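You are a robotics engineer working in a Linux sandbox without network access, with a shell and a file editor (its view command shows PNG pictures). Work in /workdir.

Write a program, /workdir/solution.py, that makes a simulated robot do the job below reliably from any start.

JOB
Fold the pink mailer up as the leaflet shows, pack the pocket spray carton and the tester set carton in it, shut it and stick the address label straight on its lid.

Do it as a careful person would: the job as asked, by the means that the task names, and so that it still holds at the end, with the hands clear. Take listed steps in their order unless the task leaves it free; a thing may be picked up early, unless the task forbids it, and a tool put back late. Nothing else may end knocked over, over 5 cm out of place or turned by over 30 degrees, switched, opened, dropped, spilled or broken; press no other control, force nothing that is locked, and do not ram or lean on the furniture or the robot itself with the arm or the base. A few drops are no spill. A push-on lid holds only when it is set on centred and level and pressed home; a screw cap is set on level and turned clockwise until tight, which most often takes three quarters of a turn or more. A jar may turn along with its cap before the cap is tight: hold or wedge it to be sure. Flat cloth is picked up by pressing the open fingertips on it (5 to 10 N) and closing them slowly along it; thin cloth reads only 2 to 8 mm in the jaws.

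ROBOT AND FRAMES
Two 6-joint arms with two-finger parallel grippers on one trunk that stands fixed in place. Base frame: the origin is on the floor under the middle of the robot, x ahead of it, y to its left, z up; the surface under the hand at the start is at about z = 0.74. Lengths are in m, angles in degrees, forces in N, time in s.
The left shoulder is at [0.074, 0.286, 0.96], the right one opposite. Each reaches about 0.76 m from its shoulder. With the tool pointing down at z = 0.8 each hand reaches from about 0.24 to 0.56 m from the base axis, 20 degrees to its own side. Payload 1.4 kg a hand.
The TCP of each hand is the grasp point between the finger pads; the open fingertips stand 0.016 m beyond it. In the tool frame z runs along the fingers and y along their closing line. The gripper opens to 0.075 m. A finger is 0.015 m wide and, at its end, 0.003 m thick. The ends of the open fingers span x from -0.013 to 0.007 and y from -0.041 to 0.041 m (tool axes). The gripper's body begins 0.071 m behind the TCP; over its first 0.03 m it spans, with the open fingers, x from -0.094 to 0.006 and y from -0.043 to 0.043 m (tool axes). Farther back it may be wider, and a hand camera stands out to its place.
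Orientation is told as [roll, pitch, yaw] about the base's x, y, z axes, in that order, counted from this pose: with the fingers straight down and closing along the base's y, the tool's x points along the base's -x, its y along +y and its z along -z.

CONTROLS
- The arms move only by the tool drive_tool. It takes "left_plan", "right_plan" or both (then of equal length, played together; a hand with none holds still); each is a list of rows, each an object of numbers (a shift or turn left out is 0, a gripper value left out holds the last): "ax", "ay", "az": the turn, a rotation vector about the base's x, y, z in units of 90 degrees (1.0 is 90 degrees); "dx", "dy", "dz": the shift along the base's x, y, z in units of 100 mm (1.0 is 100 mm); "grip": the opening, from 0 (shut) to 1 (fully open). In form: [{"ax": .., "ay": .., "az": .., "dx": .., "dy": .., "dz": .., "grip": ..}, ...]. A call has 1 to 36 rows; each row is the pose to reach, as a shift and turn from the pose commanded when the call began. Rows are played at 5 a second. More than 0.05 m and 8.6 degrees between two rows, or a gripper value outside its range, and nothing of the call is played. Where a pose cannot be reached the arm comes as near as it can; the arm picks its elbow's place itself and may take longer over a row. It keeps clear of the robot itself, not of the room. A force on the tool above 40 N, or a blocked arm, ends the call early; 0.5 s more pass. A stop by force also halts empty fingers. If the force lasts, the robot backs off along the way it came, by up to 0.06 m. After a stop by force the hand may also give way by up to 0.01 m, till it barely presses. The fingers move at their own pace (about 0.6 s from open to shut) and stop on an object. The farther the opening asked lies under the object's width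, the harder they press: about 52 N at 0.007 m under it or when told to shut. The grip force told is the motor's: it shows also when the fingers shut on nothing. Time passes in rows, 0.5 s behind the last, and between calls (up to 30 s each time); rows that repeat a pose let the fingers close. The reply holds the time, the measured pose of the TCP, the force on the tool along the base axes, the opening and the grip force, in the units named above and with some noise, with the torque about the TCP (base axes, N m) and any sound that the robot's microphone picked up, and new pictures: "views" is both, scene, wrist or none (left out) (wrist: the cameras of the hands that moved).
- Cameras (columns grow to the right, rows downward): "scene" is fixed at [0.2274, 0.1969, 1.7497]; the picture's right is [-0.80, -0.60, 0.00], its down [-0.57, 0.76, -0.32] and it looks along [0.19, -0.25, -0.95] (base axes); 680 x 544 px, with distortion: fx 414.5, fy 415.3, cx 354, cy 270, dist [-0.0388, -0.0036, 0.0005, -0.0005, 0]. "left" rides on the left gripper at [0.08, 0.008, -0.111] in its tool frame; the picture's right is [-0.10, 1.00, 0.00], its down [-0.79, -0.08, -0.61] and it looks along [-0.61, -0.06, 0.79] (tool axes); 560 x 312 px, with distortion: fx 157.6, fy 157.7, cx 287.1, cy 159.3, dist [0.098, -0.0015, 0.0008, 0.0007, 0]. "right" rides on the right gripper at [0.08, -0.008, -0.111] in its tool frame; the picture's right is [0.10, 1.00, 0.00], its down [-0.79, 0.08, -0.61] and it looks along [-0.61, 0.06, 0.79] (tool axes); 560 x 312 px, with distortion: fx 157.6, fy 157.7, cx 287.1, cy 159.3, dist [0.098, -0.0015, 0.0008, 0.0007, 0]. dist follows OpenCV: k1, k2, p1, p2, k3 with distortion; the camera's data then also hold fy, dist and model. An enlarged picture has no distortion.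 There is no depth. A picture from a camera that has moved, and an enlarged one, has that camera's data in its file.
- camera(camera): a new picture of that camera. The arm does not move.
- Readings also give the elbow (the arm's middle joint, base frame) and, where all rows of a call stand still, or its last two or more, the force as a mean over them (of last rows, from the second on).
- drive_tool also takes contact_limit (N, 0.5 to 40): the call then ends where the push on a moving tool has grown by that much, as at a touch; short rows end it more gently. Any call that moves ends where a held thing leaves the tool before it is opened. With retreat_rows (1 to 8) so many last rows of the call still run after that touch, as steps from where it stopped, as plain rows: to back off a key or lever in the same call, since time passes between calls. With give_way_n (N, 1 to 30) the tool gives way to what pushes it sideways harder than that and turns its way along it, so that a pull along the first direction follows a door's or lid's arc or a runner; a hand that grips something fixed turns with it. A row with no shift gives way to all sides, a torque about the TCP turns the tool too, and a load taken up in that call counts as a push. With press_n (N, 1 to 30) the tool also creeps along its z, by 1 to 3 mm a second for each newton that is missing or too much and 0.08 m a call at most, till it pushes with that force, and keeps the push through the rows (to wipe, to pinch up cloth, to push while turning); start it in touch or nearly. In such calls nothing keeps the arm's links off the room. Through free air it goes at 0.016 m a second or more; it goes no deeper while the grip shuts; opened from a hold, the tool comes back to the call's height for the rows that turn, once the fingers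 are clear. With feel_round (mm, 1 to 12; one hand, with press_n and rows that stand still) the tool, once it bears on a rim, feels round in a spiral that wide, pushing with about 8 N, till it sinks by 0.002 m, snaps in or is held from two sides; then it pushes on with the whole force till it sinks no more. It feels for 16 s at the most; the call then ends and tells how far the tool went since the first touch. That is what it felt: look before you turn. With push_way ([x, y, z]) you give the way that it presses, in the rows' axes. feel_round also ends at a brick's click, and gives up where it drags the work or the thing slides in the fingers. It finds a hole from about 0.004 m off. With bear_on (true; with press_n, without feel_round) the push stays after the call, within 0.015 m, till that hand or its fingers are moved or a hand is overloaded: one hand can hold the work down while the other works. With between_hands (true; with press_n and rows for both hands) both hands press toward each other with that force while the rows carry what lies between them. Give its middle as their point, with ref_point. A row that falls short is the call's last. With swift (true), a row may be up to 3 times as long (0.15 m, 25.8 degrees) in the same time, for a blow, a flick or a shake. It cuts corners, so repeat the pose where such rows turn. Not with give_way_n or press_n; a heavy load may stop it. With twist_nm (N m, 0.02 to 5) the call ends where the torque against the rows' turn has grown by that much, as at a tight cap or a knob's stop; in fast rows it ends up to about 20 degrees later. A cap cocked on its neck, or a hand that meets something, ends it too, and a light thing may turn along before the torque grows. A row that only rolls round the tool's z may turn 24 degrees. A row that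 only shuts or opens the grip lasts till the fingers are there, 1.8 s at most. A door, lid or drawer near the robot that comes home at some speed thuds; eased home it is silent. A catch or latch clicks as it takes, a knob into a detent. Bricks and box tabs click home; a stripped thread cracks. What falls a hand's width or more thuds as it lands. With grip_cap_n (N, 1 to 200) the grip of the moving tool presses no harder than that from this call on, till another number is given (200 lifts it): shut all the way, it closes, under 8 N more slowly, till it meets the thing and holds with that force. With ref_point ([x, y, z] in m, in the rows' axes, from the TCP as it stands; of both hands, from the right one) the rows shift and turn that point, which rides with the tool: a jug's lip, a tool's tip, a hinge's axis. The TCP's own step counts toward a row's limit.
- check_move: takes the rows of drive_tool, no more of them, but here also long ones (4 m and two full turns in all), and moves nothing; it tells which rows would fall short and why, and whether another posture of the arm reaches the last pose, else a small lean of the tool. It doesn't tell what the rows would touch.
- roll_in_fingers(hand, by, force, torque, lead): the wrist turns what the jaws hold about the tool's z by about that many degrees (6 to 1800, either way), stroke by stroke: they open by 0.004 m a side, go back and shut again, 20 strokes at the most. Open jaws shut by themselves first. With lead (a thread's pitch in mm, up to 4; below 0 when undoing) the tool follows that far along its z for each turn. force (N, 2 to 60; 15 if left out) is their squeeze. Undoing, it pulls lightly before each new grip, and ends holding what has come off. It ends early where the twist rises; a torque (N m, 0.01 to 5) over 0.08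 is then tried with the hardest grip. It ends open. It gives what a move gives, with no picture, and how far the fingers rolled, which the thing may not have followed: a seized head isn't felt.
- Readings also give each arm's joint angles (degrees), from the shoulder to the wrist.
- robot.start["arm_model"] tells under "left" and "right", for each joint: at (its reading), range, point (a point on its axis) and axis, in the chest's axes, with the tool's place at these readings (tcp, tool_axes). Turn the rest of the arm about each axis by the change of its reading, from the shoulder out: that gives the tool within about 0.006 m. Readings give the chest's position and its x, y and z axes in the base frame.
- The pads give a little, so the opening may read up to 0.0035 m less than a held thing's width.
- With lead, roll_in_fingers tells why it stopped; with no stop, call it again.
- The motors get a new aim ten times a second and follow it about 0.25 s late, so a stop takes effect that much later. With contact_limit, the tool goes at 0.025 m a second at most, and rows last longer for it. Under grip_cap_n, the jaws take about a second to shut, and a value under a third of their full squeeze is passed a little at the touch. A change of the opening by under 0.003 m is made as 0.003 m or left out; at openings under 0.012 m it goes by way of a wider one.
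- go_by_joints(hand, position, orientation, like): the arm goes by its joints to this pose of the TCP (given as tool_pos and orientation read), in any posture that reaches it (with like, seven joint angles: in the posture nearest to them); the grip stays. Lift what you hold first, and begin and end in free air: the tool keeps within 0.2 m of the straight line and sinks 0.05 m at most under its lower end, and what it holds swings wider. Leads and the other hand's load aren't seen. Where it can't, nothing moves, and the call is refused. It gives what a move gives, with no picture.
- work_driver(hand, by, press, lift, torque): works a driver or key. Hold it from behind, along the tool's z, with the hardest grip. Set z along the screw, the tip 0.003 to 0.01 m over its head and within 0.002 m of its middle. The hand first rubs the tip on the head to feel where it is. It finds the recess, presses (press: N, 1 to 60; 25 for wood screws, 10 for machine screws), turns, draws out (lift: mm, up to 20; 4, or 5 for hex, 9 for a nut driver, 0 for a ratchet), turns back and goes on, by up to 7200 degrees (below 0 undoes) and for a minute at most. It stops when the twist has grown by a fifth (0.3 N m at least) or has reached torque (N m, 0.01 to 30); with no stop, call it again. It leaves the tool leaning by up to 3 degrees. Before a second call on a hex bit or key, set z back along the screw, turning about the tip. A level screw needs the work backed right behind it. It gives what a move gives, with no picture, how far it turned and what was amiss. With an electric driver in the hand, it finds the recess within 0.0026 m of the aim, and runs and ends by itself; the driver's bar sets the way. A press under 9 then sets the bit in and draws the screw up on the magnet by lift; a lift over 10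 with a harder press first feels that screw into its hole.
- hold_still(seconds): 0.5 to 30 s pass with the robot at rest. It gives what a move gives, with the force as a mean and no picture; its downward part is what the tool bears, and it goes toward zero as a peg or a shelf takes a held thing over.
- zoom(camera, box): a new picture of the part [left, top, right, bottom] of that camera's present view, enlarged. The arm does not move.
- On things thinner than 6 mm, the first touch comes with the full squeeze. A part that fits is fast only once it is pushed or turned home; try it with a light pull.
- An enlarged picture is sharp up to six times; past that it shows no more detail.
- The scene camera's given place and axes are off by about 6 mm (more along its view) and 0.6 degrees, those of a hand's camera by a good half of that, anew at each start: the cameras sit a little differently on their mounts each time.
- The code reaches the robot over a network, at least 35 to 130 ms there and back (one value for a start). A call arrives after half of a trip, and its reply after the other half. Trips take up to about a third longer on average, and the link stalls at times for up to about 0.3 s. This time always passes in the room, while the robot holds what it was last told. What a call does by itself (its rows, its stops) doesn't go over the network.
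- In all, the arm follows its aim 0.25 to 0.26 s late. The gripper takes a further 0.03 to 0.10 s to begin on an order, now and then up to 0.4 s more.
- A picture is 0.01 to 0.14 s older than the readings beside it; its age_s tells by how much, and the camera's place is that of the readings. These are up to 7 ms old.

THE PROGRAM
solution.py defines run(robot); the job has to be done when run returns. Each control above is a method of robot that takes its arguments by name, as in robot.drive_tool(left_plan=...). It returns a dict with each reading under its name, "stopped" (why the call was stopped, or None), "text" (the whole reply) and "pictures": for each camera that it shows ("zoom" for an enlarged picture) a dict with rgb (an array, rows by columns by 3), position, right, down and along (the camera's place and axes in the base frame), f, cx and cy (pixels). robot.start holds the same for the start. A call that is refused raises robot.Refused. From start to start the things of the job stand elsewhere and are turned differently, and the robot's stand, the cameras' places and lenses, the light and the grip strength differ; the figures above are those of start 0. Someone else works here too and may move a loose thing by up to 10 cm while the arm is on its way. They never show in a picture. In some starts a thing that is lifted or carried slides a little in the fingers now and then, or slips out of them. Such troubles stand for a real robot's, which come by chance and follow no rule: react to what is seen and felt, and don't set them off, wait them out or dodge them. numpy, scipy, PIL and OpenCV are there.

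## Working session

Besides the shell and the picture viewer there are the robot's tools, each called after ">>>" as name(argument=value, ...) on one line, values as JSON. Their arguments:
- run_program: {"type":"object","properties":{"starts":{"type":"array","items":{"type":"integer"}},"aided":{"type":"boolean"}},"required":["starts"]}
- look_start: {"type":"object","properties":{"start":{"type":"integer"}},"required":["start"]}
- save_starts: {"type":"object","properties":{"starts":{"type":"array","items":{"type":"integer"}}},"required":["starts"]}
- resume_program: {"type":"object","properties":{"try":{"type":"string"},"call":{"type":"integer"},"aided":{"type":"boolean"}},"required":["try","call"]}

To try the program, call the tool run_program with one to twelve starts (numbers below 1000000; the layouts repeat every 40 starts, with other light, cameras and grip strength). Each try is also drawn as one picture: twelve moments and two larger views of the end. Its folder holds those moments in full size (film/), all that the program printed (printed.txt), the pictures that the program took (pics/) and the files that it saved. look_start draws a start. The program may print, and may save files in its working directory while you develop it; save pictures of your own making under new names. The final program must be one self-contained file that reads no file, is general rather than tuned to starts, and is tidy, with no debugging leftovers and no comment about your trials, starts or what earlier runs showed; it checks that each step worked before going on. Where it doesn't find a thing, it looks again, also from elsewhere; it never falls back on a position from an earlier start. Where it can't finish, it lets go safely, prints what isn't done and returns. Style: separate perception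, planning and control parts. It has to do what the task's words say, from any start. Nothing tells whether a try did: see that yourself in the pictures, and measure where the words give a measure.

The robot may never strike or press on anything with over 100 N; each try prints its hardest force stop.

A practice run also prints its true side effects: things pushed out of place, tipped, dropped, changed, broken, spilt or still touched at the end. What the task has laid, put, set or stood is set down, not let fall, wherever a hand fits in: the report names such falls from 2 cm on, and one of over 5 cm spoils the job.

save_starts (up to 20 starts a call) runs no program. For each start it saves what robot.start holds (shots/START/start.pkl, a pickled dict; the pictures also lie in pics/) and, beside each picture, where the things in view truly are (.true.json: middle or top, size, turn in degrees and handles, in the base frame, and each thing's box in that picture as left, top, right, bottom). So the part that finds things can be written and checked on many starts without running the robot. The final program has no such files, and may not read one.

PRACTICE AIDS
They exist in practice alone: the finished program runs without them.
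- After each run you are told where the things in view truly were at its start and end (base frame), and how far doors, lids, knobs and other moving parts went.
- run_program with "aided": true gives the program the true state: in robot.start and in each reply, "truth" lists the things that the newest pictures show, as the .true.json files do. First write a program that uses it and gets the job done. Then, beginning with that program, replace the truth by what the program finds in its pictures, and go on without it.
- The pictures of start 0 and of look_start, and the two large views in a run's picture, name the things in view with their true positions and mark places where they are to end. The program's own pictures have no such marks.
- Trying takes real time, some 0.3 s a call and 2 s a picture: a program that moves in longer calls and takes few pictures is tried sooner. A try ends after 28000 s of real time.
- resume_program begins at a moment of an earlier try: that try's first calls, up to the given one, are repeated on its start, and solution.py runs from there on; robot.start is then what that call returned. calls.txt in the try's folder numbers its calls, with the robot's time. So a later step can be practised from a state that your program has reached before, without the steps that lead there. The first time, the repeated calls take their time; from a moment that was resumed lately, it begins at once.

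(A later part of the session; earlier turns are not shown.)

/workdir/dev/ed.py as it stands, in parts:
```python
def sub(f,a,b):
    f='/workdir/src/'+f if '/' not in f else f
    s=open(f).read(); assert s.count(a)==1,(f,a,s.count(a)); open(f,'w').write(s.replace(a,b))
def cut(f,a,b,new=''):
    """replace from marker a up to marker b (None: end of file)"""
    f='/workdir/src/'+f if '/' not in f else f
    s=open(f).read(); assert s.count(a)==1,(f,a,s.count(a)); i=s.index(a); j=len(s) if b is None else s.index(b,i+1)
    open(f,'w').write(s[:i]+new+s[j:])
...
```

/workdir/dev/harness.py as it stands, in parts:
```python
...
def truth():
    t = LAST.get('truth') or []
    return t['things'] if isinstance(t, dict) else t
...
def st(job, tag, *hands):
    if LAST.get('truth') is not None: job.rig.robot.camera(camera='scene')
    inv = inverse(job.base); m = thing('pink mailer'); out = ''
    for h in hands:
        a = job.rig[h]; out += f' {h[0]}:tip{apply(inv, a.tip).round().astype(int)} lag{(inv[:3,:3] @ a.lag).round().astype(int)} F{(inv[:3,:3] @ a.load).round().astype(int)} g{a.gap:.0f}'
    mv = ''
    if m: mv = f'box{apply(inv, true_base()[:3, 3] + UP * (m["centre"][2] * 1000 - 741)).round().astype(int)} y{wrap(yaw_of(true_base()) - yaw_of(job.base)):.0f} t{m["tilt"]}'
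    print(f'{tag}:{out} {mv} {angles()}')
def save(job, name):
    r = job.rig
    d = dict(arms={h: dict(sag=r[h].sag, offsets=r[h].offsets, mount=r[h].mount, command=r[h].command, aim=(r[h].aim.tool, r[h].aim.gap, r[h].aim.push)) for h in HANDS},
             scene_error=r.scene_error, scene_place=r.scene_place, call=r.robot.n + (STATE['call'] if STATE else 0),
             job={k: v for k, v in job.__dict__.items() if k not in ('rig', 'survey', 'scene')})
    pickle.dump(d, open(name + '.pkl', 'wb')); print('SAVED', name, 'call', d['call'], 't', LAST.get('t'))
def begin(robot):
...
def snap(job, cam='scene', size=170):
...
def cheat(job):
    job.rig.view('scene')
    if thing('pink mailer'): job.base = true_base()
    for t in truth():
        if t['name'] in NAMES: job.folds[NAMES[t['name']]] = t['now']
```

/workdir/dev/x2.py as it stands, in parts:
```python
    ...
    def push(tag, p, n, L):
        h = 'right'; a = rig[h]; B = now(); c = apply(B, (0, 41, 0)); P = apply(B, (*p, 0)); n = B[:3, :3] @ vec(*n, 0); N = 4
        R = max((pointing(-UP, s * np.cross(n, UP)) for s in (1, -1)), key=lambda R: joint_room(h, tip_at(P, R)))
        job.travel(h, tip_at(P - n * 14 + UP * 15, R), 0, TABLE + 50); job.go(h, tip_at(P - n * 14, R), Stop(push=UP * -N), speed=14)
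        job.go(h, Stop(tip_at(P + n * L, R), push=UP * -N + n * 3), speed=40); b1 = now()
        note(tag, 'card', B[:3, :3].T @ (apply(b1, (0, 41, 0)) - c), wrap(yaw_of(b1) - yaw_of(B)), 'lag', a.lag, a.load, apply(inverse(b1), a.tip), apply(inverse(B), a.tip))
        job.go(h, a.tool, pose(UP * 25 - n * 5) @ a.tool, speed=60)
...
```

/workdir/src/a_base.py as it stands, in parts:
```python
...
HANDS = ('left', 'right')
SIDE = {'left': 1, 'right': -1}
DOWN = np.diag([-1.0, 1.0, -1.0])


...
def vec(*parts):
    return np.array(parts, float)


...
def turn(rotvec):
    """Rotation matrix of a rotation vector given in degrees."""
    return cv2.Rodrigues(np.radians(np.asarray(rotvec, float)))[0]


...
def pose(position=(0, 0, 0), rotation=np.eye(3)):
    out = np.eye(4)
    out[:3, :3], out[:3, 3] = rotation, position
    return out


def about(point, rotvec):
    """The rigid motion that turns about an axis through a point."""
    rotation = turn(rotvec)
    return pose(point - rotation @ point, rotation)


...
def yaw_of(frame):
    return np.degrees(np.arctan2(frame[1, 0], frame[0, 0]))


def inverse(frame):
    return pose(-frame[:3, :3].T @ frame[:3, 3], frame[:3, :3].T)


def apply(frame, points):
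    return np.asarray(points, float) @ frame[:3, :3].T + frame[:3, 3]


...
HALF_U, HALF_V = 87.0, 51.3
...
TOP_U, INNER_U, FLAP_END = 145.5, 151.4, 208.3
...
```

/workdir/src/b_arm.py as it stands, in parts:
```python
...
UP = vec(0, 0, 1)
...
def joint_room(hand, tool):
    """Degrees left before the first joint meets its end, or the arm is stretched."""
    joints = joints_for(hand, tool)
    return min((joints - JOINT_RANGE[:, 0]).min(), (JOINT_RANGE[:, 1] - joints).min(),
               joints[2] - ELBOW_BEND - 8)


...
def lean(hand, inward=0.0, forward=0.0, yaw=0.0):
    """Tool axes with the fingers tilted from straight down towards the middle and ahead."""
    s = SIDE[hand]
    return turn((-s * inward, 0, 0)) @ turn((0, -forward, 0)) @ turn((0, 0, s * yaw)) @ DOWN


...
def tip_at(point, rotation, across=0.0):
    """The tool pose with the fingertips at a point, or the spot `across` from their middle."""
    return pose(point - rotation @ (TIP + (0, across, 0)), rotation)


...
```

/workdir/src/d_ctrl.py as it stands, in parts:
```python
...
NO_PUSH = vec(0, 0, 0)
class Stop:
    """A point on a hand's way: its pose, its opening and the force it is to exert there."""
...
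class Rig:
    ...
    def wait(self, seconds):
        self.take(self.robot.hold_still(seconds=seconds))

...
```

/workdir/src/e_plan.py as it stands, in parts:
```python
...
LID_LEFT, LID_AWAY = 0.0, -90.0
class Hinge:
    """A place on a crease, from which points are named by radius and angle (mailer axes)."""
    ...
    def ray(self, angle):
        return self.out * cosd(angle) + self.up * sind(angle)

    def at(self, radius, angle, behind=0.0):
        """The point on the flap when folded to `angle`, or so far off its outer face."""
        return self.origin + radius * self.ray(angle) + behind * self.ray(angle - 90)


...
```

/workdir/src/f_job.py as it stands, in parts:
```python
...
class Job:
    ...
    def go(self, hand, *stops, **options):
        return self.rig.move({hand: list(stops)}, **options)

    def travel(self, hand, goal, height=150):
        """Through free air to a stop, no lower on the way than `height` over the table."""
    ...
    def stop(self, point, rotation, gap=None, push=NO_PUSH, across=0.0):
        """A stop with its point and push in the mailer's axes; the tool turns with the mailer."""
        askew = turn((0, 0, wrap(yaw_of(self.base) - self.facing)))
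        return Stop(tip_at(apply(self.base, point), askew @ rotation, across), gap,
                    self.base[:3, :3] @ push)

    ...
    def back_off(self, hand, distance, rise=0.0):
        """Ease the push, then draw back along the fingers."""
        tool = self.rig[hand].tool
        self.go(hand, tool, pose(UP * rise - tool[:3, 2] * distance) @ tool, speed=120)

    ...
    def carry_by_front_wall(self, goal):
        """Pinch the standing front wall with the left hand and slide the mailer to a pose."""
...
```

```bash
cd /workdir; cat src/f_job.py dev/harness.py dev/mk.py dev/x5.py dev/ed.py dev/env.py
```

```text
# ============================================================== the job

PARKED = vec(-40, 5, 98, 72, 90, 0)
FINGERTIP_BOX = (200, 100, 380, 200)
LANDING = 14


class Job:
    def __init__(self, robot):
        self.rig = Rig(robot)
        self.survey = Survey(self.rig)
        self.base = None
        self.facing = LID_LEFT
        self.folds = {}

    # ---------------------------------------------------------- moves

    def go(self, hand, *stops, **options):
        return self.rig.move({hand: list(stops)}, **options)

    def travel(self, hand, goal, height=150):
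        """Through free air to a stop, no lower on the way than `height` over the table."""
        goal = goal if isinstance(goal, Stop) else Stop(goal)
        arm = self.rig[hand]
        way = arm.swing_to(goal.tool, TABLE + height)
        arrived = self.go(hand, way[0], *(Stop(tool, goal.gap) for tool in way[1:]))
        if arrived:
            arm.learn_sag()
        return arrived

    def park(self, *hands, height=150):
        self.rig.move({hand: self.rig[hand].swing_to(tool_pose(hand, PARKED), TABLE + height)
                       for hand in hands})

    def stop(self, point, rotation, gap=None, push=NO_PUSH, across=0.0):
        """A stop with its point and push in the mailer's axes; the tool turns with the mailer."""
        askew = turn((0, 0, wrap(yaw_of(self.base) - self.facing)))
        return Stop(tip_at(apply(self.base, point), askew @ rotation, across), gap,
                    self.base[:3, :3] @ push)

    def hold_down(self, hand, spot, rotation, force, height=60):
        """Press the shut fingertips on the base."""
        point = vec(*spot, CARD + 1)
        self.travel(hand, self.stop(point + UP * 14, rotation, 0), height)
        self.go(hand, self.stop(point, rotation), Stop(push=UP * -force), speed=LANDING)

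    def back_off(self, hand, distance, rise=0.0):
        """Ease the push, then draw back along the fingers."""
        tool = self.rig[hand].tool
        self.go(hand, tool, pose(UP * rise - tool[:3, 2] * distance) @ tool, speed=120)

    # ---------------------------------------------------------- looking

    def scene_close_up(self, points):
        return self.rig.view('scene', self.scene.box_round(points))

    def find_blank(self):
        self.park(*HANDS)
        self.scene = self.rig.view('scene')
        rough, score = find_blank(self.scene)
        self.base = refit_blank(self.scene, rough)[0]

    def calibrate(self, first):
        """Picture the flat blank from the scene camera and from many poses of each hand."""
        survey = self.survey
        survey.blank_lies_at(self.base)
        survey.add_picture(self.scene_close_up(apply(self.base, RIM)), self.base, 0.5)
        looks = [(150, 10, 5, 0), (60, 10, 10, -60)] if first else [
            (50, 0, 10, 0), (50, 45, 10, 0), (60, 15, 25, 20), (60, 10, 0, -70), (110, 10, 5, 0)]
        for hand in HANDS:
            for k, (height, inward, forward, yaw) in enumerate(looks):
                rotation = lean(hand, inward, forward, yaw)
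                spot = apply(survey.blank, (0, 20, height))
                tool = within_reach(hand, tip_at(spot - rotation[:, 2] * (1, 1, 0) * 40, rotation))
                self.travel(hand, Stop(tool, FULL_GAP), 50 if k else 150)
                view, base, doubt = self.rig.view(hand), survey.blank, 0.5
                if first and k == 0:
                    base, doubt = find_blank(view, [yaw_of(base)])[0], 1
                ok = survey.add_picture(view, base, doubt)
                if not first and k in (0, 3):
                    survey.add_fingertips(self.rig.view(hand, FINGERTIP_BOX))
                if first or k in (0, len(looks) - 1):
                    survey.settle()
                if not ok: note('look', hand, k, ok)
            self.park(hand)
        self.base = survey.blank
        note('survey', len(survey.fingertips), survey.misfit(survey.values).std(), abs(survey.misfit(survey.values)).max())

    # ---------------------------------------------------------- placing

    def drag(self, goal):
        """Press both hands on the flat blank and draw it towards a pose."""
        force = 13
        spots, path = plan_drag(self.base, goal)
        places = {hand: [apply(base, spots[hand]) for base in path] for hand in HANDS}
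        tools = {hand: [pressing_tool(hand, point) for point in places[hand]] for hand in HANDS}
        self.rig.move({hand: [Stop(tool, 0) for tool in self.rig[hand].swing_to(
            pose(UP * 16) @ tools[hand][0], TABLE + 100)] for hand in HANDS})
        self.rig.move({hand: [tools[hand][0], Stop(push=UP * -force)] for hand in HANDS},
                      speed=LANDING)
        ways = {}
        for hand in HANDS:
            steps = np.diff(places[hand], axis=0)
            pull = steps.sum(0)
            ways[hand] = [Stop(tool, push=force * (0.5 * unit(step) - UP))
                          for tool, step in zip(tools[hand][1:], steps)] + [Stop(push=UP * -force)]
        self.rig.move(ways, speed=70)
        self.rig.move({hand: [self.rig[hand].tool, pose(UP * 30) @ self.rig[hand].tool]
                       for hand in HANDS}, speed=80)

    # ---------------------------------------------------------- folding

    def lift_edge(self, hand, hinge, radius, angle, force, tilt, moment, hold=0, gap=40):
        """Raise a flap that lies on the table by a finger's pad set against its far edge."""
        rotation = lean(hand, tilt)

        def pad(point, push=NO_PUSH):
            return self.stop(point, rotation, gap, push, SIDE[hand] * gap / 2)

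        def raised(a):
            lift = moment * min(1, a / 18) / radius
            return pad(hinge.at(radius, a), lift * hinge.ray(a + 90) - force * hinge.ray(a))

        outside = hinge.at(radius + 9, 0) + UP * 0.5
        self.travel(hand, pad(outside + UP * 14), 50)
        self.go(hand, pad(outside), pad(outside, UP * -3), speed=LANDING)
        self.go(hand, pad(hinge.at(radius, 0), UP * -3 - hinge.out * (force + 2)), speed=20)
        self.go(hand, *map(raised, np.linspace(0, angle, 6)), speed=50)
        st(self, 'lifted', hand)
        if hold:
            self.rig.wait(hold)
        self.go(hand, pad(hinge.at(radius + 2, angle * 0.7)), pad(hinge.at(radius + 12, angle * 0.5)), speed=80)
        st(self, 'let go', hand)

    def raise_back_wall(self):
        hinge = Hinge('back')
        self.hold_down('right', (0, -30), lean('right', 40), 18)
        self.lift_edge('left', hinge, TUCK_END - HALF_V, 34, 5, 6, 180, 1)

        def tip(radius, angle, inward, behind=4, moment=140):
            return self.stop(hinge.at(radius, angle, behind), lean('left', inward), 0,
                             hinge.ray(angle + 90) * moment / radius)

        self.go('left', tip(240, 10, 40, 0, 0), tip(222, 1.5, 40, 0, 0))
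        self.go('left', tip(200, 2, 40, 0, 0), tip(192, 12, 45), *(tip(185, a, 50) for a in range(20, 77, 14)), speed=100)
        st(self, 'up', 'left')
        self.go('left', tip(100, 84, 55), tip(46, 90, 55), speed=100)
        st(self, 'down', 'left')
        self.go('left', *(tip(46, a, 50) for a in range(100, 121, 10)), speed=40)
        st(self, '120', 'left', 'right')
        for a in (135, 150, 160):
            self.go('left', tip(46, a - 7, 45), tip(46, a, 45, moment=180), speed=40)
            st(self, a, 'left', 'right')
        snap(self)
        self.rig.wait(30)
        self.rig.wait(30)
        st(self, 'waited', 'left')
        self.go('left', *(tip(46, a, 50, moment=m) for a, m in ((140, 100), (120, 50), (100, 0), (75, 0))),
                tip(80, 50, 50, moment=0), speed=60)
        st(self, 'free', 'left'); snap(self)
        self.back_off('right', 100, 20)

    def prise_front_wall(self):
        rotation = lean('left', 35, 5)
        self.hold_down('left', (25, 30), rotation, 18)
        self.go('left', self.stop(vec(25, 30, CARD + 1), rotation, push=vec(0, -5, -18)))
        self.lift_edge('right', Hinge('front', 30), LID_V - HALF_V, 26, 12, 5, 220, 2)
        self.back_off('left', 40)

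    def raise_front_wall(self):
        hinge = Hinge('front', 35)
        radius = LID_V - HALF_V
        self.park('right')
        self.go('left', self.stop(vec(-20, 130, 240), lean('left', 20, 10)))
        self.hold_down('left', (-50, 18), lean('left', 0, 32), 15, 240)
        gap = 24

        def pad(point, inward, push=NO_PUSH):
            return self.stop(point, lean('right', inward), gap, push, -gap / 2)

        def bent(radius, angle, inward, moment=150):
            return pad(hinge.at(radius, angle, 1), inward, hinge.ray(angle + 90) * moment / radius)

        outside = hinge.at(radius + 8, 0) + UP
        self.go('right', pad(outside + UP * 12, 20))
        self.go('right', pad(outside, 20), pad(outside, 20, UP * -2), speed=LANDING)
        self.go('right', pad(hinge.at(radius - 2, 0), 20, UP * -2 - hinge.out * 7), speed=20)
        st(self, 'under', 'right')
        self.go('right', *(pad(hinge.at(radius - 3, a), 20, hinge.ray(a + 90) * 2.5 - hinge.out * 4) for a in (8, 20, 32, 45)), speed=40)
        st(self, '45', 'right', 'left')
        self.go('right', bent(50, 60, 28), bent(46, 75, 35), bent(46, 90, 42), speed=40)
        st(self, '90', 'right')
        self.go('right', bent(46, 105, 45), bent(46, 120, 45), speed=40)
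        st(self, '120', 'right')
        self.go('right', bent(46, 135, 45), bent(46, 150, 45, 300), speed=40)
        st(self, '150', 'right', 'left'); snap(self)
        self.rig.wait(30)
        self.rig.wait(30)
        st(self, 'waited', 'right')
        self.go('right', *(bent(46, a, 45, m) for a, m in ((135, 100), (120, 50), (100, 0), (70, 0))), speed=60)
        st(self, 'free', 'right'); snap(self)
        self.back_off('right', 60, 30)
        self.go('left', self.rig['left'].tool, pose(UP * 200) @ self.rig['left'].tool)

    def carry_by_front_wall(self, goal):
        """Pinch the standing front wall with the left hand and slide the mailer to a pose."""
        hand, arm = 'left', self.rig['left']
        point = Hinge('front', -35).at(34, self.folds['front'])
        rotation = turn((0, 0, self.facing)) @ DOWN
        grip = self.stop(point, rotation, 34)
        self.travel(hand, Stop(pose(UP * 45) @ grip.tool, 34), 150)
        self.go(hand, grip, speed=80)
        self.go(hand, Stop(gap=0), Stop(gap=0), Stop(gap=0))
        held = inverse(self.base) @ grip.tool
        st(self, 'pinched', hand)
        self.go(hand, *(between(self.base, goal, part, vec(0, 0, 0)) @ held for part in np.linspace(0.1, 1, 10)), speed=80, turn_speed=30)
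        self.base = goal
        st(self, 'carried', hand)
        self.go(hand, Stop(gap=30), Stop(gap=30), Stop(gap=30), pose(UP * 50) @ arm.aim.tool, speed=100)

    def fold_ear(self, hand, wall):
        mark = '-' if hand == 'left' else '+'
        back = wall == 'back'
        hinge = Hinge(f'{wall} ear{mark}', (HALF_V + 22) * (1 if back else -1), self.folds)

        def tip(angle, radius=40, behind=5, moment=45):
            part = np.clip(angle / 140, 0, 1)
            forward = 35 * part if back else 30 - 15 * part
            return self.stop(hinge.at(radius, angle, behind), lean(hand, 55, forward), 0,
                             hinge.ray(angle + 90) * moment / radius)

        self.travel(hand, tip(0, 75, 14, 0), 100)
        self.go(hand, tip(0, 38, 14, 0), tip(0, 38, 5, 0), *(tip(a) for a in range(15, 91, 15)), speed=70)
        st(self, 'ear 90', hand)
        self.go(hand, *(tip(a) for a in range(105, 151, 15)), speed=60)
        st(self, 'ear 150', hand); snap(self)
        self.rig.wait(8)
        self.go(hand, *(tip(a, moment=0) for a in (130, 110, 90, 70)), tip(45, 60, moment=0), speed=90)
        st(self, 'ear free', hand)

    def roll_side_wall(self, hand):
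        mark = '-' if hand == 'left' else '+'
        s = SIDE[hand]
        length = FLAP_END - HALF_U
        self.lift_edge(hand, Hinge('outer' + mark, -26), length, 32, 4.5, 6, 110, 1)
        hinge = Hinge('outer' + mark, -8)

        def tip(radius, angle, inward, forward, behind=4, moment=90):
            return self.stop(hinge.at(radius, angle, behind), lean(hand, inward, forward), 0,
                             hinge.ray(angle + 90) * moment / radius)

        self.go(hand, tip(150, 12, 40, 0, 0, 0), tip(132, 2, 40, 0, 0, 0))
        self.go(hand, tip(112, 3, 40, 0, 0, 0), tip(104, 16, 45, 5), tip(95, 35, 50, 15), tip(70, 55, 55, 25), tip(45, 70, 55, 28), tip(45, 92, 50, 28, moment=150), speed=70)
        st(self, 'outer up', hand)

        def inner(inside, height, inward, gap, push=(0, 0)):
            """The inner finger's tip, so far inside the side crease and over the table."""
            point = hinge.origin - hinge.out * inside + UP * height
            return self.stop(point, lean(hand, inward, 28), gap, UP * push[1] - hinge.out * push[0], -s * gap / 2)

        self.go(hand, inner(-4, 92, 45, 0, (2, 0)), inner(12, 94, 45, 0, (2.5, -0.5)), speed=70)
        st(self, 'top', hand)
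        self.go(hand, inner(28, 86, 35, 30, (2, -1.5)), inner(38, 66, 22, 54, (1, -2.5)), speed=50)
        st(self, 'level', hand); snap(self)
        self.go(hand, inner(36, 48, 15, 48, (0, -2.5)), inner(30, 32, 8, 38, (0, -2)), inner(24, 20, 0, 29, (0, -1)), speed=40)
        st(self, 'down', hand); snap(self)
        self.rig.heard = ''
        self.go(hand, inner(15, 18, 0, 19), inner(7, 18, 0, 8), Stop(gap=0), Stop(gap=0), Stop(gap=0), speed=20)
        st(self, 'shut', hand); snap(self, hand)
        self.go(hand, Stop(gap=24), Stop(gap=24), Stop(gap=24))
        st(self, 'open', hand)
        self.back_off(hand, 70)
        st(self, 'off', hand); snap(self)


import pickle, time
np.set_printoptions(precision=1, suppress=True, linewidth=220)
LAST = {}
def note(*a):
    print(*[round(float(x), 2) if isinstance(x, (float, np.floating)) else x for x in a])
SHORT = {'front wall': 'F', 'back wall': 'B', 'lid': 'L', 'tuck flap': 'T'}
def truth():
    t = LAST.get('truth') or []
    return t['things'] if isinstance(t, dict) else t
def angles():
    o = {}
    for t in truth():
        if 'now' in t:
            n = t['name'].replace('pink mailer ', ''); n = SHORT.get(n, ''.join(w[0] for w in n.split()))
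            if abs(t['now']) >= 1: o[n] = round(t['now'])
    return ' '.join(f'{k}={v}' for k, v in sorted(o.items()))
def thing(name):
    for t in truth():
        if t['name'] == name: return t
def true_base():
    t = thing('pink mailer'); return LAST.get('gauge', np.eye(4)) @ flat_pose(t['centre'][0] * 1000, t['centre'][1] * 1000, t['yaw'])
class Spy:
    def __init__(s, robot): s.robot = robot; s.start = robot.start; s.Refused = robot.Refused; s.n = 0; LAST['truth'] = robot.start.get('truth')
    def __getattr__(s, name):
        def call(**kw):
            r = getattr(s.robot, name)(**kw); s.n += 1
            if r.get('truth'): LAST['truth'] = r['truth']
            if 'time_s' in r: LAST['t'] = r['time_s']
            ex = [l for l in r['text'].split('\n') if l and not l.startswith(('left_', 'right_', 'chest', 'time_s', 'left joints', 'right joints', 'truth', 'stops so far'))]
            if r.get('stopped'): print('!!STOP', r['stopped'])
            elif ex and name not in ('camera', 'zoom'): print('!!TEXT', [e[:200] for e in ex])
            return r
        return call
def st(job, tag, *hands):
    if LAST.get('truth') is not None: job.rig.robot.camera(camera='scene')
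    inv = inverse(job.base); m = thing('pink mailer'); out = ''
    for h in hands:
        a = job.rig[h]; out += f' {h[0]}:tip{apply(inv, a.tip).round().astype(int)} lag{(inv[:3,:3] @ a.lag).round().astype(int)} F{(inv[:3,:3] @ a.load).round().astype(int)} g{a.gap:.0f}'
    mv = ''
    if m: mv = f'box{apply(inv, true_base()[:3, 3] + UP * (m["centre"][2] * 1000 - 741)).round().astype(int)} y{wrap(yaw_of(true_base()) - yaw_of(job.base)):.0f} t{m["tilt"]}'
    print(f'{tag}:{out} {mv} {angles()}')
def save(job, name):
    r = job.rig
    d = dict(arms={h: dict(sag=r[h].sag, offsets=r[h].offsets, mount=r[h].mount, command=r[h].command, aim=(r[h].aim.tool, r[h].aim.gap, r[h].aim.push)) for h in HANDS},
             scene_error=r.scene_error, scene_place=r.scene_place, call=r.robot.n + (STATE['call'] if STATE else 0),
             job={k: v for k, v in job.__dict__.items() if k not in ('rig', 'survey', 'scene')})
    pickle.dump(d, open(name + '.pkl', 'wb')); print('SAVED', name, 'call', d['call'], 't', LAST.get('t'))
def begin(robot):
    if STATE and 'scene' not in robot.start.get('pictures', {}):
        robot.start.setdefault('pictures', {})['scene'] = {'position': STATE['scene_place'] / 1000}
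    spy = Spy(robot)
    if STATE and 'left_tool_pos' not in robot.start:
        p = robot.start['pictures']; spy.start = dict(spy.hold_still(seconds=0.5)); spy.start['pictures'] = p
    job = Job(spy)
    if STATE:
        for h in HANDS: job.rig[h].__dict__.update(STATE['arms'][h]); job.rig[h].aim = Stop(*job.rig[h].aim)
        job.rig.scene_error = STATE['scene_error']; job.__dict__.update(STATE['job'])
        job.scene = job.rig.view('scene')
        if not hasattr(job, 'gauge'): set_gauge(job)
        LAST['gauge'] = job.gauge
    return job
SNAPS = []
def snap(job, cam='scene', size=170):
    if cam == 'scene': v = job.scene_close_up(apply(job.base, [(a * size, b * size, c) for a in (-1, 1) for b in (-1, 1) for c in (0, 100)]))
    else: v = job.rig.view(cam)
    h = 312; SNAPS.append(cv2.resize(v.rgb, (v.rgb.shape[1] * h // v.rgb.shape[0], h), interpolation=cv2.INTER_AREA))
    rows, row = [], []
    for im in SNAPS:
        if sum(i.shape[1] for i in row) + im.shape[1] > 1200: rows.append(row); row = []
        row.append(im)
    rows = [np.hstack(r) for r in rows + [row]]; w = max(r.shape[1] for r in rows)
    cv2.imwrite('snaps.png', np.vstack([np.pad(r, ((0, 0), (0, w - r.shape[1]), (0, 0))) for r in rows])[..., ::-1])
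    return v
def set_gauge(job):
    job.rig.view('scene'); LAST['gauge'] = np.eye(4); job.gauge = LAST['gauge'] = job.base @ inverse(true_base())
NAMES = {'pink mailer ' + k: v for k, v in {'front wall': 'front', 'back wall': 'back', 'lid': 'lid', 'tuck flap': 'tuck', **{f'{s} {a}': b + m for s, m in (('left', '-'), ('right', '+')) for a, b in (('front ear', 'front ear'), ('back ear', 'back ear'), ('outer wall', 'outer'), ('wall top', 'top'), ('inner wall', 'inner'), ('lid wing', 'wing'))}}.items()}
def cheat(job):
    job.rig.view('scene')
    if thing('pink mailer'): job.base = true_base()
    for t in truth():
        if t['name'] in NAMES: job.folds[NAMES[t['name']]] = t['now']
"""mk.py experiment.py [run/state]: build a practice solution.py"""
import sys, glob, pickle, base64
src = ''.join(open(f).read() for f in sorted(glob.glob('/workdir/src/*.py')))
src += open('/workdir/dev/harness.py').read()
if len(sys.argv) > 2:
    raw = open(f'/workdir/runs/{sys.argv[2]}.pkl', 'rb').read(); print('resume at call', pickle.loads(raw)['call'])
    src += f'import base64\nSTATE = pickle.loads(base64.b64decode({base64.b64encode(raw)!r}))\n'
else: src += 'STATE = None\n'
src += open(sys.argv[1]).read()
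compile(src, 'solution.py', 'exec'); open('/workdir/solution.py', 'w').write(src)
def run(robot):
    job = begin(robot); rig = job.rig
    job.roll_side_wall('left')
    save(job, 'left')
def sub(f,a,b):
    f='/workdir/src/'+f if '/' not in f else f
    s=open(f).read(); assert s.count(a)==1,(f,a,s.count(a)); open(f,'w').write(s.replace(a,b))
def cut(f,a,b,new=''):
    """replace from marker a up to marker b (None: end of file)"""
    f='/workdir/src/'+f if '/' not in f else f
    s=open(f).read(); assert s.count(a)==1,(f,a,s.count(a)); i=s.index(a); j=len(s) if b is None else s.index(b,i+1)
    open(f,'w').write(s[:i]+new+s[j:])
def add(f,new): open('/workdir/src/'+f,'a').write(new)
import glob
exec(''.join(open(f).read() for f in sorted(glob.glob('/workdir/src/*.py'))))
np.set_printoptions(precision=1, suppress=True, linewidth=220)
```

```bash
cd /workdir; cat src/c_see.py; cat dev/off.py; ls runs | tail -8
```

```text
# ============================================================== perception


class View:
    """A picture, the place of its camera and the colour measures that tell things apart."""

    def __init__(self, picture):
        self.rgb = np.asarray(picture['rgb'])
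        axes = np.stack([picture['right'], picture['down'], picture['along']], 1)
        self.told = pose(vec(*picture['position']) * 1000, Rotation.from_matrix(axes).as_matrix())
        self.frame = self.told
        self.focal = vec(picture['f'], picture.get('fy', picture['f']))
        self.centre = vec(picture['cx'], picture['cy'])
        self.distortion = picture.get('dist')
        self.hand = self.reading = self.gap = None
        soft = cv2.GaussianBlur(self.rgb.astype(np.float32), (0, 0), 0.7)
        red, green, blue = np.moveaxis(soft + 5, 2, 0)
        self.light = np.log((red + green + blue) / 3)
        self.flush = red - green
        self.redness, self.blueness = np.log(red / green), np.log(blue / green)

    def project(self, points, frame=None):
        local = apply(inverse(self.frame if frame is None else frame), points)
        x, y = np.moveaxis(local[..., :2] / np.maximum(local[..., 2:], 5), -1, 0)
        if self.distortion is not None:
            k1, k2, p1, p2 = self.distortion[:4]
            r2 = np.minimum(x * x + y * y, 6)
            scale = 1 + k1 * r2 + k2 * r2 * r2
            x, y = (x * scale + 2 * p1 * x * y + p2 * (r2 + 2 * x * x),
                    y * scale + p1 * (r2 + 2 * y * y) + 2 * p2 * x * y)
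        return np.stack([x, y], -1) * self.focal + self.centre

    def contains(self, pixels, border=0):
        size = vec(*self.light.shape[::-1]) - 1
        return ((pixels >= border) & (pixels <= size - border)).all(-1)

    def box_round(self, points, border=6):
        pixels = self.project(points)
        size = vec(*self.light.shape[::-1])
        return [*np.clip(pixels.min(0) - border, 0, size - 20),
                *np.clip(pixels.max(0) + border, 20, size)]


def sample(image, pixels):
    pixels = np.asarray(pixels, np.float32)
    grid = pixels.reshape(-1, 1, 2) if pixels.ndim < 3 else pixels
    values = cv2.remap(image, grid, None, cv2.INTER_LINEAR, borderMode=cv2.BORDER_REPLICATE)
    return values.reshape(pixels.shape[:-1] + image.shape[2:])


def is_pink(redness, blueness):
    return (redness > 0.18) & (blueness > -0.3) & (blueness < 0.1 + 0.6 * redness)


def is_green(redness):
    return redness < -0.15


def nudge(values, centre=vec(0, 0, 0)):
    """A small rigid motion: three shifts, then three turns about a centre."""
    return pose(values[:3]) @ about(centre, values[3:6])


def camera_place(view, tool, mount):
    on_hand = inverse(view.reading) @ view.told
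    return tool @ nudge(mount, on_hand[:3, 3]) @ on_hand


def solve(misfit, start, spread, prior=None, scale=np.inf, rounds=3):
    """Robust least squares with a Gaussian prior. Gives the values and their information."""
    values = np.array(start, float)
    prior = np.zeros(len(values)) if prior is None else prior
    weights = np.asarray(spread, float) ** -2
    for _ in range(rounds):
        errors = misfit(values)
        slopes = np.stack([(misfit(values + step) - errors) / 0.02
                           for step in np.eye(len(values)) * 0.02], 1)
        trusted = slopes.T / (1 + (errors / scale) ** 2)
        information = trusted @ slopes + np.diag(weights)
        values -= np.linalg.solve(information, trusted @ errors + weights * (values - prior))
    return values, information


def blank_outline():
    """Points on the flat blank's rim and their outward normals."""
    mask = np.zeros((1700, 1900), np.uint8)

    def cell(points):
        return np.round((points[:, :2] + (235, 135)) * 4).astype(np.int32)

    for panel in PANELS.values():
        cv2.fillPoly(mask, [cell(panel.outline)], 1)
    points, normals = [], []
    for panel in PANELS.values():
        spots, ways = along_edges(panel.outline, 4)
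        for out in (np.cross(ways, UP), np.cross(UP, ways)):
            free = np.all([mask[tuple(cell(spots + out * d).T[::-1])] == 0 for d in (1.5, 4, 7)], 0)
            points.append(spots[free])
            normals.append(out[free])
    return np.vstack(points), np.vstack(normals)


RIM, RIM_NORMALS = blank_outline()


def image_normals(view, frame, points, ways, outward):
    """Pixels of edge points and the unit normals of their edges in the picture."""
    pixels = view.project(points, frame)
    normals = (view.project(points + ways, frame) - pixels)[:, ::-1] * (1, -1)
    normals /= np.linalg.norm(normals, axis=1, keepdims=True) + 1e-9
    flip = ((view.project(points + outward, frame) - pixels) * normals).sum(1) < 0
    return pixels, np.where(flip[:, None], -normals, normals)


def strongest_step(steps, allowed, offsets):
    """Place and size of the best step along each search line, near ones preferred."""
    score = steps * allowed * (1 - 0.3 * abs(offsets) / offsets[-1])
    line = np.arange(len(steps))
    best = np.clip(score.argmax(1), 1, len(offsets) - 2)
    before, at, after = (steps[line, best + k] for k in (-1, 0, 1))
    fine = np.clip(0.5 * (before - after) / np.minimum(before - 2 * at + after, -1e-6), -1, 1)
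    return offsets[best] + fine * (offsets[1] - offsets[0]), score[line, best]


def match_rim(view, frame, base, reach):
    """Where the flat blank's rim really lies in a picture: points, pixels, normals."""
    points, outward = apply(base, RIM), RIM_NORMALS @ base[:3, :3].T
    facing = ((frame[:3, 3] - points) * outward).sum(1) > 0
    points = points + np.where(facing, -CARD / 2, CARD / 2)[:, None] * UP
    pixels, normals = image_normals(view, frame, points, np.cross(outward, UP), outward)
    seen = view.contains(pixels, 4) & (apply(inverse(frame), points)[:, 2] > 30)
    if not seen.any():
        return points[seen], pixels[seen], normals[seen]
    points, pixels, normals = points[seen], pixels[seen], normals[seen]
    offsets = np.arange(-reach - 3, reach + 3.1, 0.5)
    lines = pixels[:, None] + normals[:, None] * offsets[:, None]
    flush, redness, blueness = (sample(image, lines)
                                for image in (view.flush, view.redness, view.blueness))
    allowed = is_pink(redness, blueness)[:, :-12] & is_green(redness)[:, 12:]
    shift, size = strongest_step(flush[:, 4:-8] - flush[:, 8:-4], allowed, offsets[6:-6])
    found = size > 8
    return points[found], (pixels + normals * shift[:, None])[found], normals[found]


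def fit_rim(view, model, spread, reaches):
    """Fit the values of `model`, which gives a camera frame and the blank's pose for them."""
    values = np.zeros(len(spread))
    for reach in reaches:
        frame, base = model(values)
        points, pixels, normals = match_rim(view, frame, base, reach)
        if len(points) < 40:
            return None
        points = apply(inverse(base), points)

        def misfit(trial):
            frame, base = model(trial)
            return ((view.project(apply(base, points), frame) - pixels) * normals).sum(1)

        values, information = solve(misfit, values, spread, scale=reach / 4)
    return values, information, int((abs(misfit(values)) < 1.2).sum())


def camera_from_blank(view, base, doubt=1.0):
    """The camera's frame in the blank's axes, with its information, or None."""
    centre = base[:3, 3]
    fit = fit_rim(view, lambda values: (nudge(values, centre) @ view.frame, base),
                  vec(12, 12, 12, 4, 4, 4), [max(3, r * doubt) for r in (25, 20, 14, 10, 6, 4, 3, 3)])
    if fit is None or fit[2] < 80:
        return None
    return nudge(fit[0], centre) @ view.frame, fit[1]


def refit_blank(view, base):
    """The flat blank's pose from a picture whose camera is known, and how many points agree."""
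    def moved(values):
        return base @ flat_shift(values)

    fit = fit_rim(view, lambda values: (view.frame, moved(values)), vec(30, 30, 10),
                  (30, 20, 12, 6, 4, 3))
    return (base, 0) if fit is None else (moved(fit[0]), fit[2])


def flat_shift(values):
    return pose((values[0], values[1], 0), turn((0, 0, values[2])))


class TableMap:
    """A picture laid out on a level plane, x down the rows and y along the columns."""

    def __init__(self, view, height=TABLE, cell=3.0, low=(60, -750), high=(950, 650)):
        self.cell, self.low, self.height = cell, vec(*low), height
        self.x, self.y = np.meshgrid(*(np.arange(a, b, cell) for a, b in zip(low, high)),
                                     indexing='ij')
        pixels = view.project(np.stack([self.x, self.y, np.full(self.x.shape, height)], -1))
        self.seen = view.contains(pixels, 1)
        self.light, self.redness, self.blueness = (
            sample(image, pixels) for image in (view.light, view.redness, view.blueness))

    def cells(self, points):
        return np.round((np.asarray(points)[..., :2] - self.low) / self.cell).astype(np.int32)

    def at(self, image, points):
        rows, columns = np.moveaxis(self.cells(points), -1, 0)
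        return image[np.clip(rows, 0, image.shape[0] - 1), np.clip(columns, 0, image.shape[1] - 1)]

    def draw(self, polygons):
        mask = np.zeros(self.x.shape, np.uint8)
        for polygon in polygons:
            cv2.fillPoly(mask, [np.ascontiguousarray(self.cells(polygon)[:, ::-1])], 1)
        return mask > 0


def find_blank(view, yaws=range(0, 360, 4)):
    """Rough pose of the flat blank in an overhead picture, and how well it matches (0 to 1)."""
    chart = TableMap(view, cell=4.0)
    votes = (is_pink(chart.redness, chart.blueness) * 1.0 - is_green(chart.redness)) * chart.seen
    votes = cv2.copyMakeBorder(votes.astype(np.float32), 70, 70, 70, 70, cv2.BORDER_CONSTANT)
    best = (-np.inf, None)
    for yaw in yaws:
        shape = np.zeros((141, 141), np.uint8)
        for panel in PANELS.values():
            corners = (panel.outline @ turn((0, 0, yaw)).T)[:, 1::-1] / chart.cell + 70
            cv2.fillPoly(shape, [np.round(corners).astype(np.int32)], 1)
        halo = cv2.dilate(shape, np.ones((7, 7), np.uint8)) - shape
        scores = cv2.matchTemplate(votes, shape - 0.5 * halo.astype(np.float32), cv2.TM_CCORR)
        score = scores.max() / (shape.sum() + 0.5 * halo.sum())
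        if score > best[0]:
            cell = np.unravel_index(scores.argmax(), scores.shape)
            best = (score, flat_pose(chart.x[cell], chart.y[cell], yaw))
    return best[1], best[0]


def fingertip_pixels(view):
    """The outermost pixel of each open finger in a hand camera's enlarged picture."""
    on_hand = inverse(view.reading) @ view.told
    found = []
    for s in (1, -1):
        corner = vec(3.5, s * (view.gap / 2 + 1.5), 14.5)
        guess, root = view.project([corner, corner + (0, s * 1.5, -15)], on_hand)
        dark = ((view.redness < 0.15) & (view.redness > -0.12) & (view.light < np.log(110)))
        dark = cv2.morphologyEx(dark.astype(np.uint8), cv2.MORPH_OPEN, np.ones((3, 3), np.uint8))
        labels = cv2.connectedComponents(dark)[1]
        rows, columns = np.nonzero(labels)
        near = np.hypot(columns - guess[0], rows - guess[1]) < 70
        if near.sum() < 200:
            continue
        finger = np.bincount(labels[rows[near], columns[near]]).argmax()
        pixels = np.stack([columns, rows], 1)[near & (labels[rows, columns] == finger)]
        way = unit(guess - root)
        ahead = pixels @ way
        end = pixels[ahead > ahead.max() - 4].mean(0)
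        end = end + way * (ahead.max() - end @ way)
        around = end + np.array(arc((0, 0), 14, -70, 70, 7)) @ [way, way[::-1] * (1, -1)]
        clear = is_pink(sample(view.redness, around), sample(view.blueness, around)).all()
        if clear and np.linalg.norm(end - guess) < 45:
            found.append((corner, end))
    return found


class Survey:
    """Finds the errors of the joints and cameras from pictures of the flat blank."""

    SCENE, BLANK = vec(7, 7, 10, 0.7, 0.7, 0.7), vec(80, 80, 8)
    ARM = vec(1.2, 1.5, 1.5, 2, 2, 2, 3, 3, 3, 0.4, 0.4, 0.4)
    PLAY = vec(1.3, 1.6, 1.0, 0.22, 0.22, 0.25)

    def __init__(self, rig):
        self.rig = rig
        self.values = np.zeros(30)
        self.placings, self.sightings, self.fingertips = [], [], []

    @property
    def blank(self):
        return self.placings[-1] @ flat_shift(self.values[-3:])

    def blank_lies_at(self, base):
        self.placings.append(base)
        self.values = np.append(self.values, (0, 0, 0))

    def add_picture(self, view, base, doubt):
        """Use a picture that shows the blank near `base`; False if the rim wasn't found."""
        fit = camera_from_blank(view, base, doubt)
        if fit is None:
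            return False
        frame, information = fit
        covariance = np.linalg.inv(information)
        if view.hand:
            lever = np.eye(6)
            lever[:3, 3:] = np.cross(np.eye(3), view.reading[:3, 3] - base[:3, 3]) * np.pi / 180
            covariance += lever @ np.diag(self.PLAY ** 2) @ lever.T
        whiten = np.linalg.cholesky(np.linalg.inv(covariance)).T
        self.sightings.append((view, len(self.placings) - 1, inverse(base) @ frame, whiten))
        return True

    def add_fingertips(self, view):
        self.fingertips += [(view, corner, pixel) for corner, pixel in fingertip_pixels(view)]

    @staticmethod
    def of_arm(values, hand):
        first = 6 + 12 * HANDS.index(hand)
        return values[first:first + 6], values[first + 6:first + 12]

    def misfit(self, values):
        errors = []
        for view, placing, seen, whiten in self.sightings:
            base = self.placings[placing] @ flat_shift(values[30 + 3 * placing:])
            if view.hand:
                offsets, mount = self.of_arm(values, view.hand)
                frame = camera_place(view, self.rig[view.hand].shifted(view.reading, offsets), mount)
            else:
                frame = nudge(values, view.told[:3, 3]) @ view.told
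            off, centre = base @ seen @ inverse(frame), base[:3, 3]
            errors.append(whiten @ np.append(apply(off, centre) - centre, turn_of(off[:3, :3])))
        for view, corner, pixel in self.fingertips:
            on_hand = camera_place(view, np.eye(4), self.of_arm(values, view.hand)[1])
            errors.append((view.project(corner, on_hand) - pixel) / 2)
        return np.concatenate(errors)

    def settle(self):
        spread = np.concatenate([self.SCENE, self.ARM, self.ARM] + [self.BLANK] * len(self.placings))
        self.values = solve(self.misfit, self.values, spread, scale=4, rounds=2)[0]
        for hand in HANDS:
            self.rig[hand].recalibrate(*self.of_arm(self.values, hand))
        self.rig.scene_error = nudge(self.values, self.rig.scene_place)
"""offline loading of a run's pictures"""
exec(open('/workdir/dev/env.py').read())
import json, pickle, re, os
def load(run, name):
    d = json.load(open(f'/workdir/runs/{run}/pics/{name}.json')); d['rgb'] = cv2.imread(f'/workdir/runs/{run}/pics/{name}.png')[..., ::-1]
    return d
class FakeRobot:
    def __init__(s, run):
        s.start = pickle.load(open(f'/workdir/shots/{int(run.split("start")[1]) % 40}/start.pkl', 'rb'))
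def views(run):
    rig = Rig(FakeRobot(run)); on = {h: inverse(rig[h].reading) @ View(load(run, '000_' + h)).told for h in HANDS}
    out = []; last = 'scene'
    for f in sorted(glob.glob(f'/workdir/runs/{run}/pics/*.png')):
        n = os.path.basename(f)[:-4]
        if n.startswith('000'): continue
        v = View(load(run, n)); v.name = n; cam = n[4:]
        if cam == 'zoom': cam = 'scene' if v.told[2, 3] > 1500 else last
        if cam != 'scene': v.hand = last = cam; v.reading = v.told @ inverse(on[cam]); v.gap = 75
        out.append(v)
    return rig, out
def place(rig, v):
    v.frame = rig.scene_error @ v.told if not v.hand else camera_place(v, rig[v.hand].shifted(v.reading, rig[v.hand].offsets), rig[v.hand].mount)
def montage(ims, width=1200, name='/tmp/m.png'):
    rows, row = [], []
    for im in ims:
        if row and sum(i.shape[1] for i in row) + im.shape[1] > width: rows.append(row); row = []
        row.append(im)
    rows = [np.hstack([np.pad(i, ((0, max(j.shape[0] for j in r) - i.shape[0]), (0, 0), (0, 0))) for i in r]) for r in rows + [row]]; w = max(r.shape[1] for r in rows)
    cv2.imwrite(name, np.vstack([np.pad(r, ((0, 0), (0, w - r.shape[1]), (0, 0))) for r in rows])[..., ::-1])
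def dots(v, px, col=(255, 255, 0), im=None):
    im = np.ascontiguousarray(v.rgb).copy() if im is None else im
    for p in px[v.contains(px)]: im[int(round(p[1])), int(round(p[0]))] = col
    return im
034_start11
035_start11
036_start11
037_start11
038_start11
039_start11
040_start11
041_start11
```

View /workdir/start0/pics/000_scene.png

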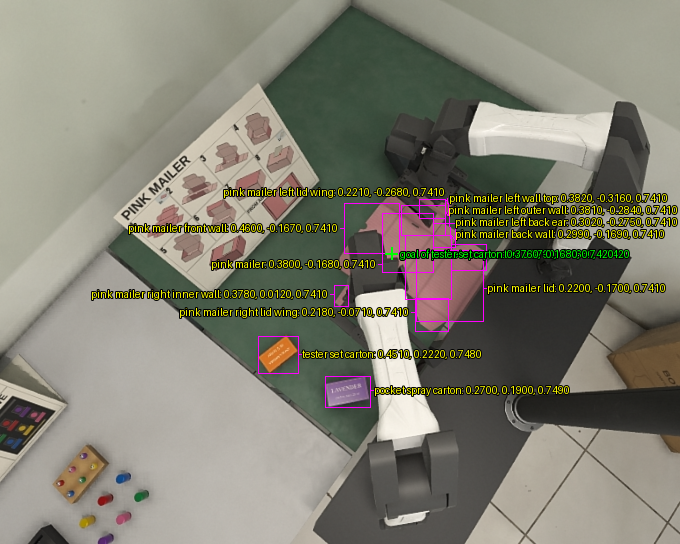

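```bash
cd /workdir; cat > /tmp/e.py <<'EOF'
exec(open('/workdir/dev/ed.py').read())
cut('f_job.py', '    def carry_by_front_wall(self, goal):', None, '''    def front_wall_grip(self, hand, angle, gap=0, push=NO_PUSH, station=45, inward=40):
        """The stop at which the hand pinches the front wall, which stands at `angle`."""
        point = Hinge('front', -SIDE[hand] * station).at(38, angle)
        rotation = self.base[:3, :3] @ turn((90 - angle, 0, -LID_AWAY)) @ lean(hand, inward, 0, -90)
        return Stop(tip_at(apply(self.base, point), rotation), gap, self.base[:3, :3] @ push)

    def pinch_front_wall(self, hand):
        grip = self.front_wall_grip(hand, self.folds['front'], 30)
        self.travel(hand, Stop(pose(UP * 45) @ grip.tool, 30), 150)
        self.go(hand, grip, speed=80)
        self.go(hand, Stop(gap=0), Stop(gap=0), Stop(gap=0), self.front_wall_grip(hand, 89, push=UP * -4))
        self.folds['front'] = 89
        st(self, 'pinched', hand)

    def fold_ear(self, hand, wall):
        mark = '-' if hand == 'left' else '+'
        back = wall == 'back'
        folds = {wall: 88}

        def tip(angle, height, radius=38, behind=5, moment=45):
            hinge = Hinge(f'{wall} ear{mark}', (HALF_V + height) * (1 if back else -1), folds)
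            part = np.clip(angle / 140, 0, 1)
            forward = 35 * part if back else 30 - 15 * part
            return self.stop(hinge.at(radius, angle, behind), lean(hand, 55, forward), 0,
                             hinge.ray(angle + 90) * moment / radius)

        self.travel(hand, tip(0, 30, 75, 20, 0), 100)
        self.go(hand, tip(0, 30, 38, 20, 0), tip(0, 30, 38, 5, 0), *(tip(a, 30) for a in range(15, 76, 15)), speed=70)
        st(self, 'ear 75', hand)
        self.go(hand, *(tip(a, h) for a, h in ((90, 27), (105, 23), (120, 19), (135, 15), (150, 12))), speed=60)
        st(self, 'ear 150', hand)
        self.rig.wait(8)
        self.go(hand, *(tip(a, 10, moment=0) for a in (130, 110, 90, 70)), tip(45, 20, 60, moment=0), speed=90)
        st(self, 'ear free', hand)

    def roll_side_wall(self, hand):
        mark = '-' if hand == 'left' else '+'
        s, holder = SIDE[hand], OTHER[hand]
        hinge = Hinge('outer' + mark, -8)

        def tip(radius, angle, inward, forward, behind=4, moment=90):
            return self.stop(hinge.at(radius, angle, behind), lean(hand, inward, forward), 0,
                             hinge.ray(angle + 90) * moment / radius)

        held = self.rig[holder].aim
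        tilt = self.base @ about(vec(s * FLAP_END, 0, 0), (0, s * 5, 0)) @ inverse(self.base)
        self.travel(hand, tip(145, 2, 45, 5, 0, 0), 60)
        self.go(holder, tilt @ held.tool, speed=40)
        st(self, 'tilted', holder)
        self.go(hand, tip(110, 3, 45, 5, 0, 0), tip(104, 20, 45, 5, moment=0), speed=70)
        self.go(holder, held, speed=40)
        st(self, 'under', hand, holder)
        self.go(hand, tip(95, 35, 50, 15), tip(70, 55, 55, 25), tip(45, 70, 55, 28), tip(45, 92, 50, 28, moment=150), speed=70)
        st(self, 'outer up', hand)

        def inner(inside, height, inward, gap, push=(0, 0)):
            """The inner finger's tip, so far inside the side crease and over the table."""
            point = hinge.origin - hinge.out * inside + UP * height
            return self.stop(point, lean(hand, inward, 28), gap, UP * push[1] - hinge.out * push[0], -s * gap / 2)

        self.go(hand, inner(-4, 92, 45, 0, (2, 0)), inner(12, 94, 45, 0, (2.5, -0.5)), speed=70)
        st(self, 'top', hand)
        self.go(hand, inner(28, 86, 35, 30, (2, -1.5)), inner(38, 66, 22, 54, (1, -2.5)), speed=50)
        st(self, 'level', hand); snap(self)
        self.go(hand, inner(36, 48, 15, 48, (0, -2.5)), inner(30, 32, 8, 38, (0, -2)), inner(24, 20, 0, 29, (0, -1)), speed=40)
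        st(self, 'down', hand); snap(self)
        self.rig.heard = ''
        self.go(hand, inner(15, 18, 0, 19), inner(7, 18, 0, 8), Stop(gap=0), Stop(gap=0), Stop(gap=0), speed=20)
        st(self, 'shut', hand); snap(self, hand)
        self.go(hand, Stop(gap=24), Stop(gap=24), Stop(gap=24))
        st(self, 'open', hand)
        self.back_off(hand, 70)
        st(self, 'off', hand); snap(self)
''')
sub('a_base.py', "SIDE = {'left': 1, 'right': -1}\n", "SIDE = {'left': 1, 'right': -1}\nOTHER = {'left': 'right', 'right': 'left'}\n")
EOF
python3 /tmp/e.py; cat > dev/x5.py <<'EOF'
def run(robot):
    job = begin(robot); rig = job.rig
    cheat(job); print(job.base[:3, 3], yaw_of(job.base), job.facing, [(t['name'], t['centre']) for t in truth() if 'feeder' in t['name']])
    job.pinch_front_wall('right')
    job.fold_ear('left', 'back')
    job.fold_ear('left', 'front')
    save(job, 'ears')
    job.roll_side_wall('left')
    save(job, 'left')
EOF
python3 dev/mk.py dev/x5.py 039_start11/turned
python3 - <<'EOF'
exec(open('/workdir/dev/env.py').read())
for h in HANDS:
    for x in (300,350,400):
        print(h,x,[round(joint_room(h,tip_at(vec(x,SIDE[h]*45+y,778),lean(h,40,0,-90)))) for y in (-100,-50,0,50,100)])
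# check sign of the tilt: wall at 80 leans outward (towards -v), so the tool's -z should go towards -v
print(turn((10,0,0))@UP)
EOF
```

```text
resume at call 130
left 300 [54, 46, 39, 34, 32]
left 350 [60, 57, 50, 46, 44]
left 400 [58, 55, 53, 51, 44]
right 300 [32, 34, 39, 46, 54]
right 350 [44, 46, 50, 57, 60]
right 400 [44, 51, 53, 55, 58]
[ 0.  -0.2  1. ]
```

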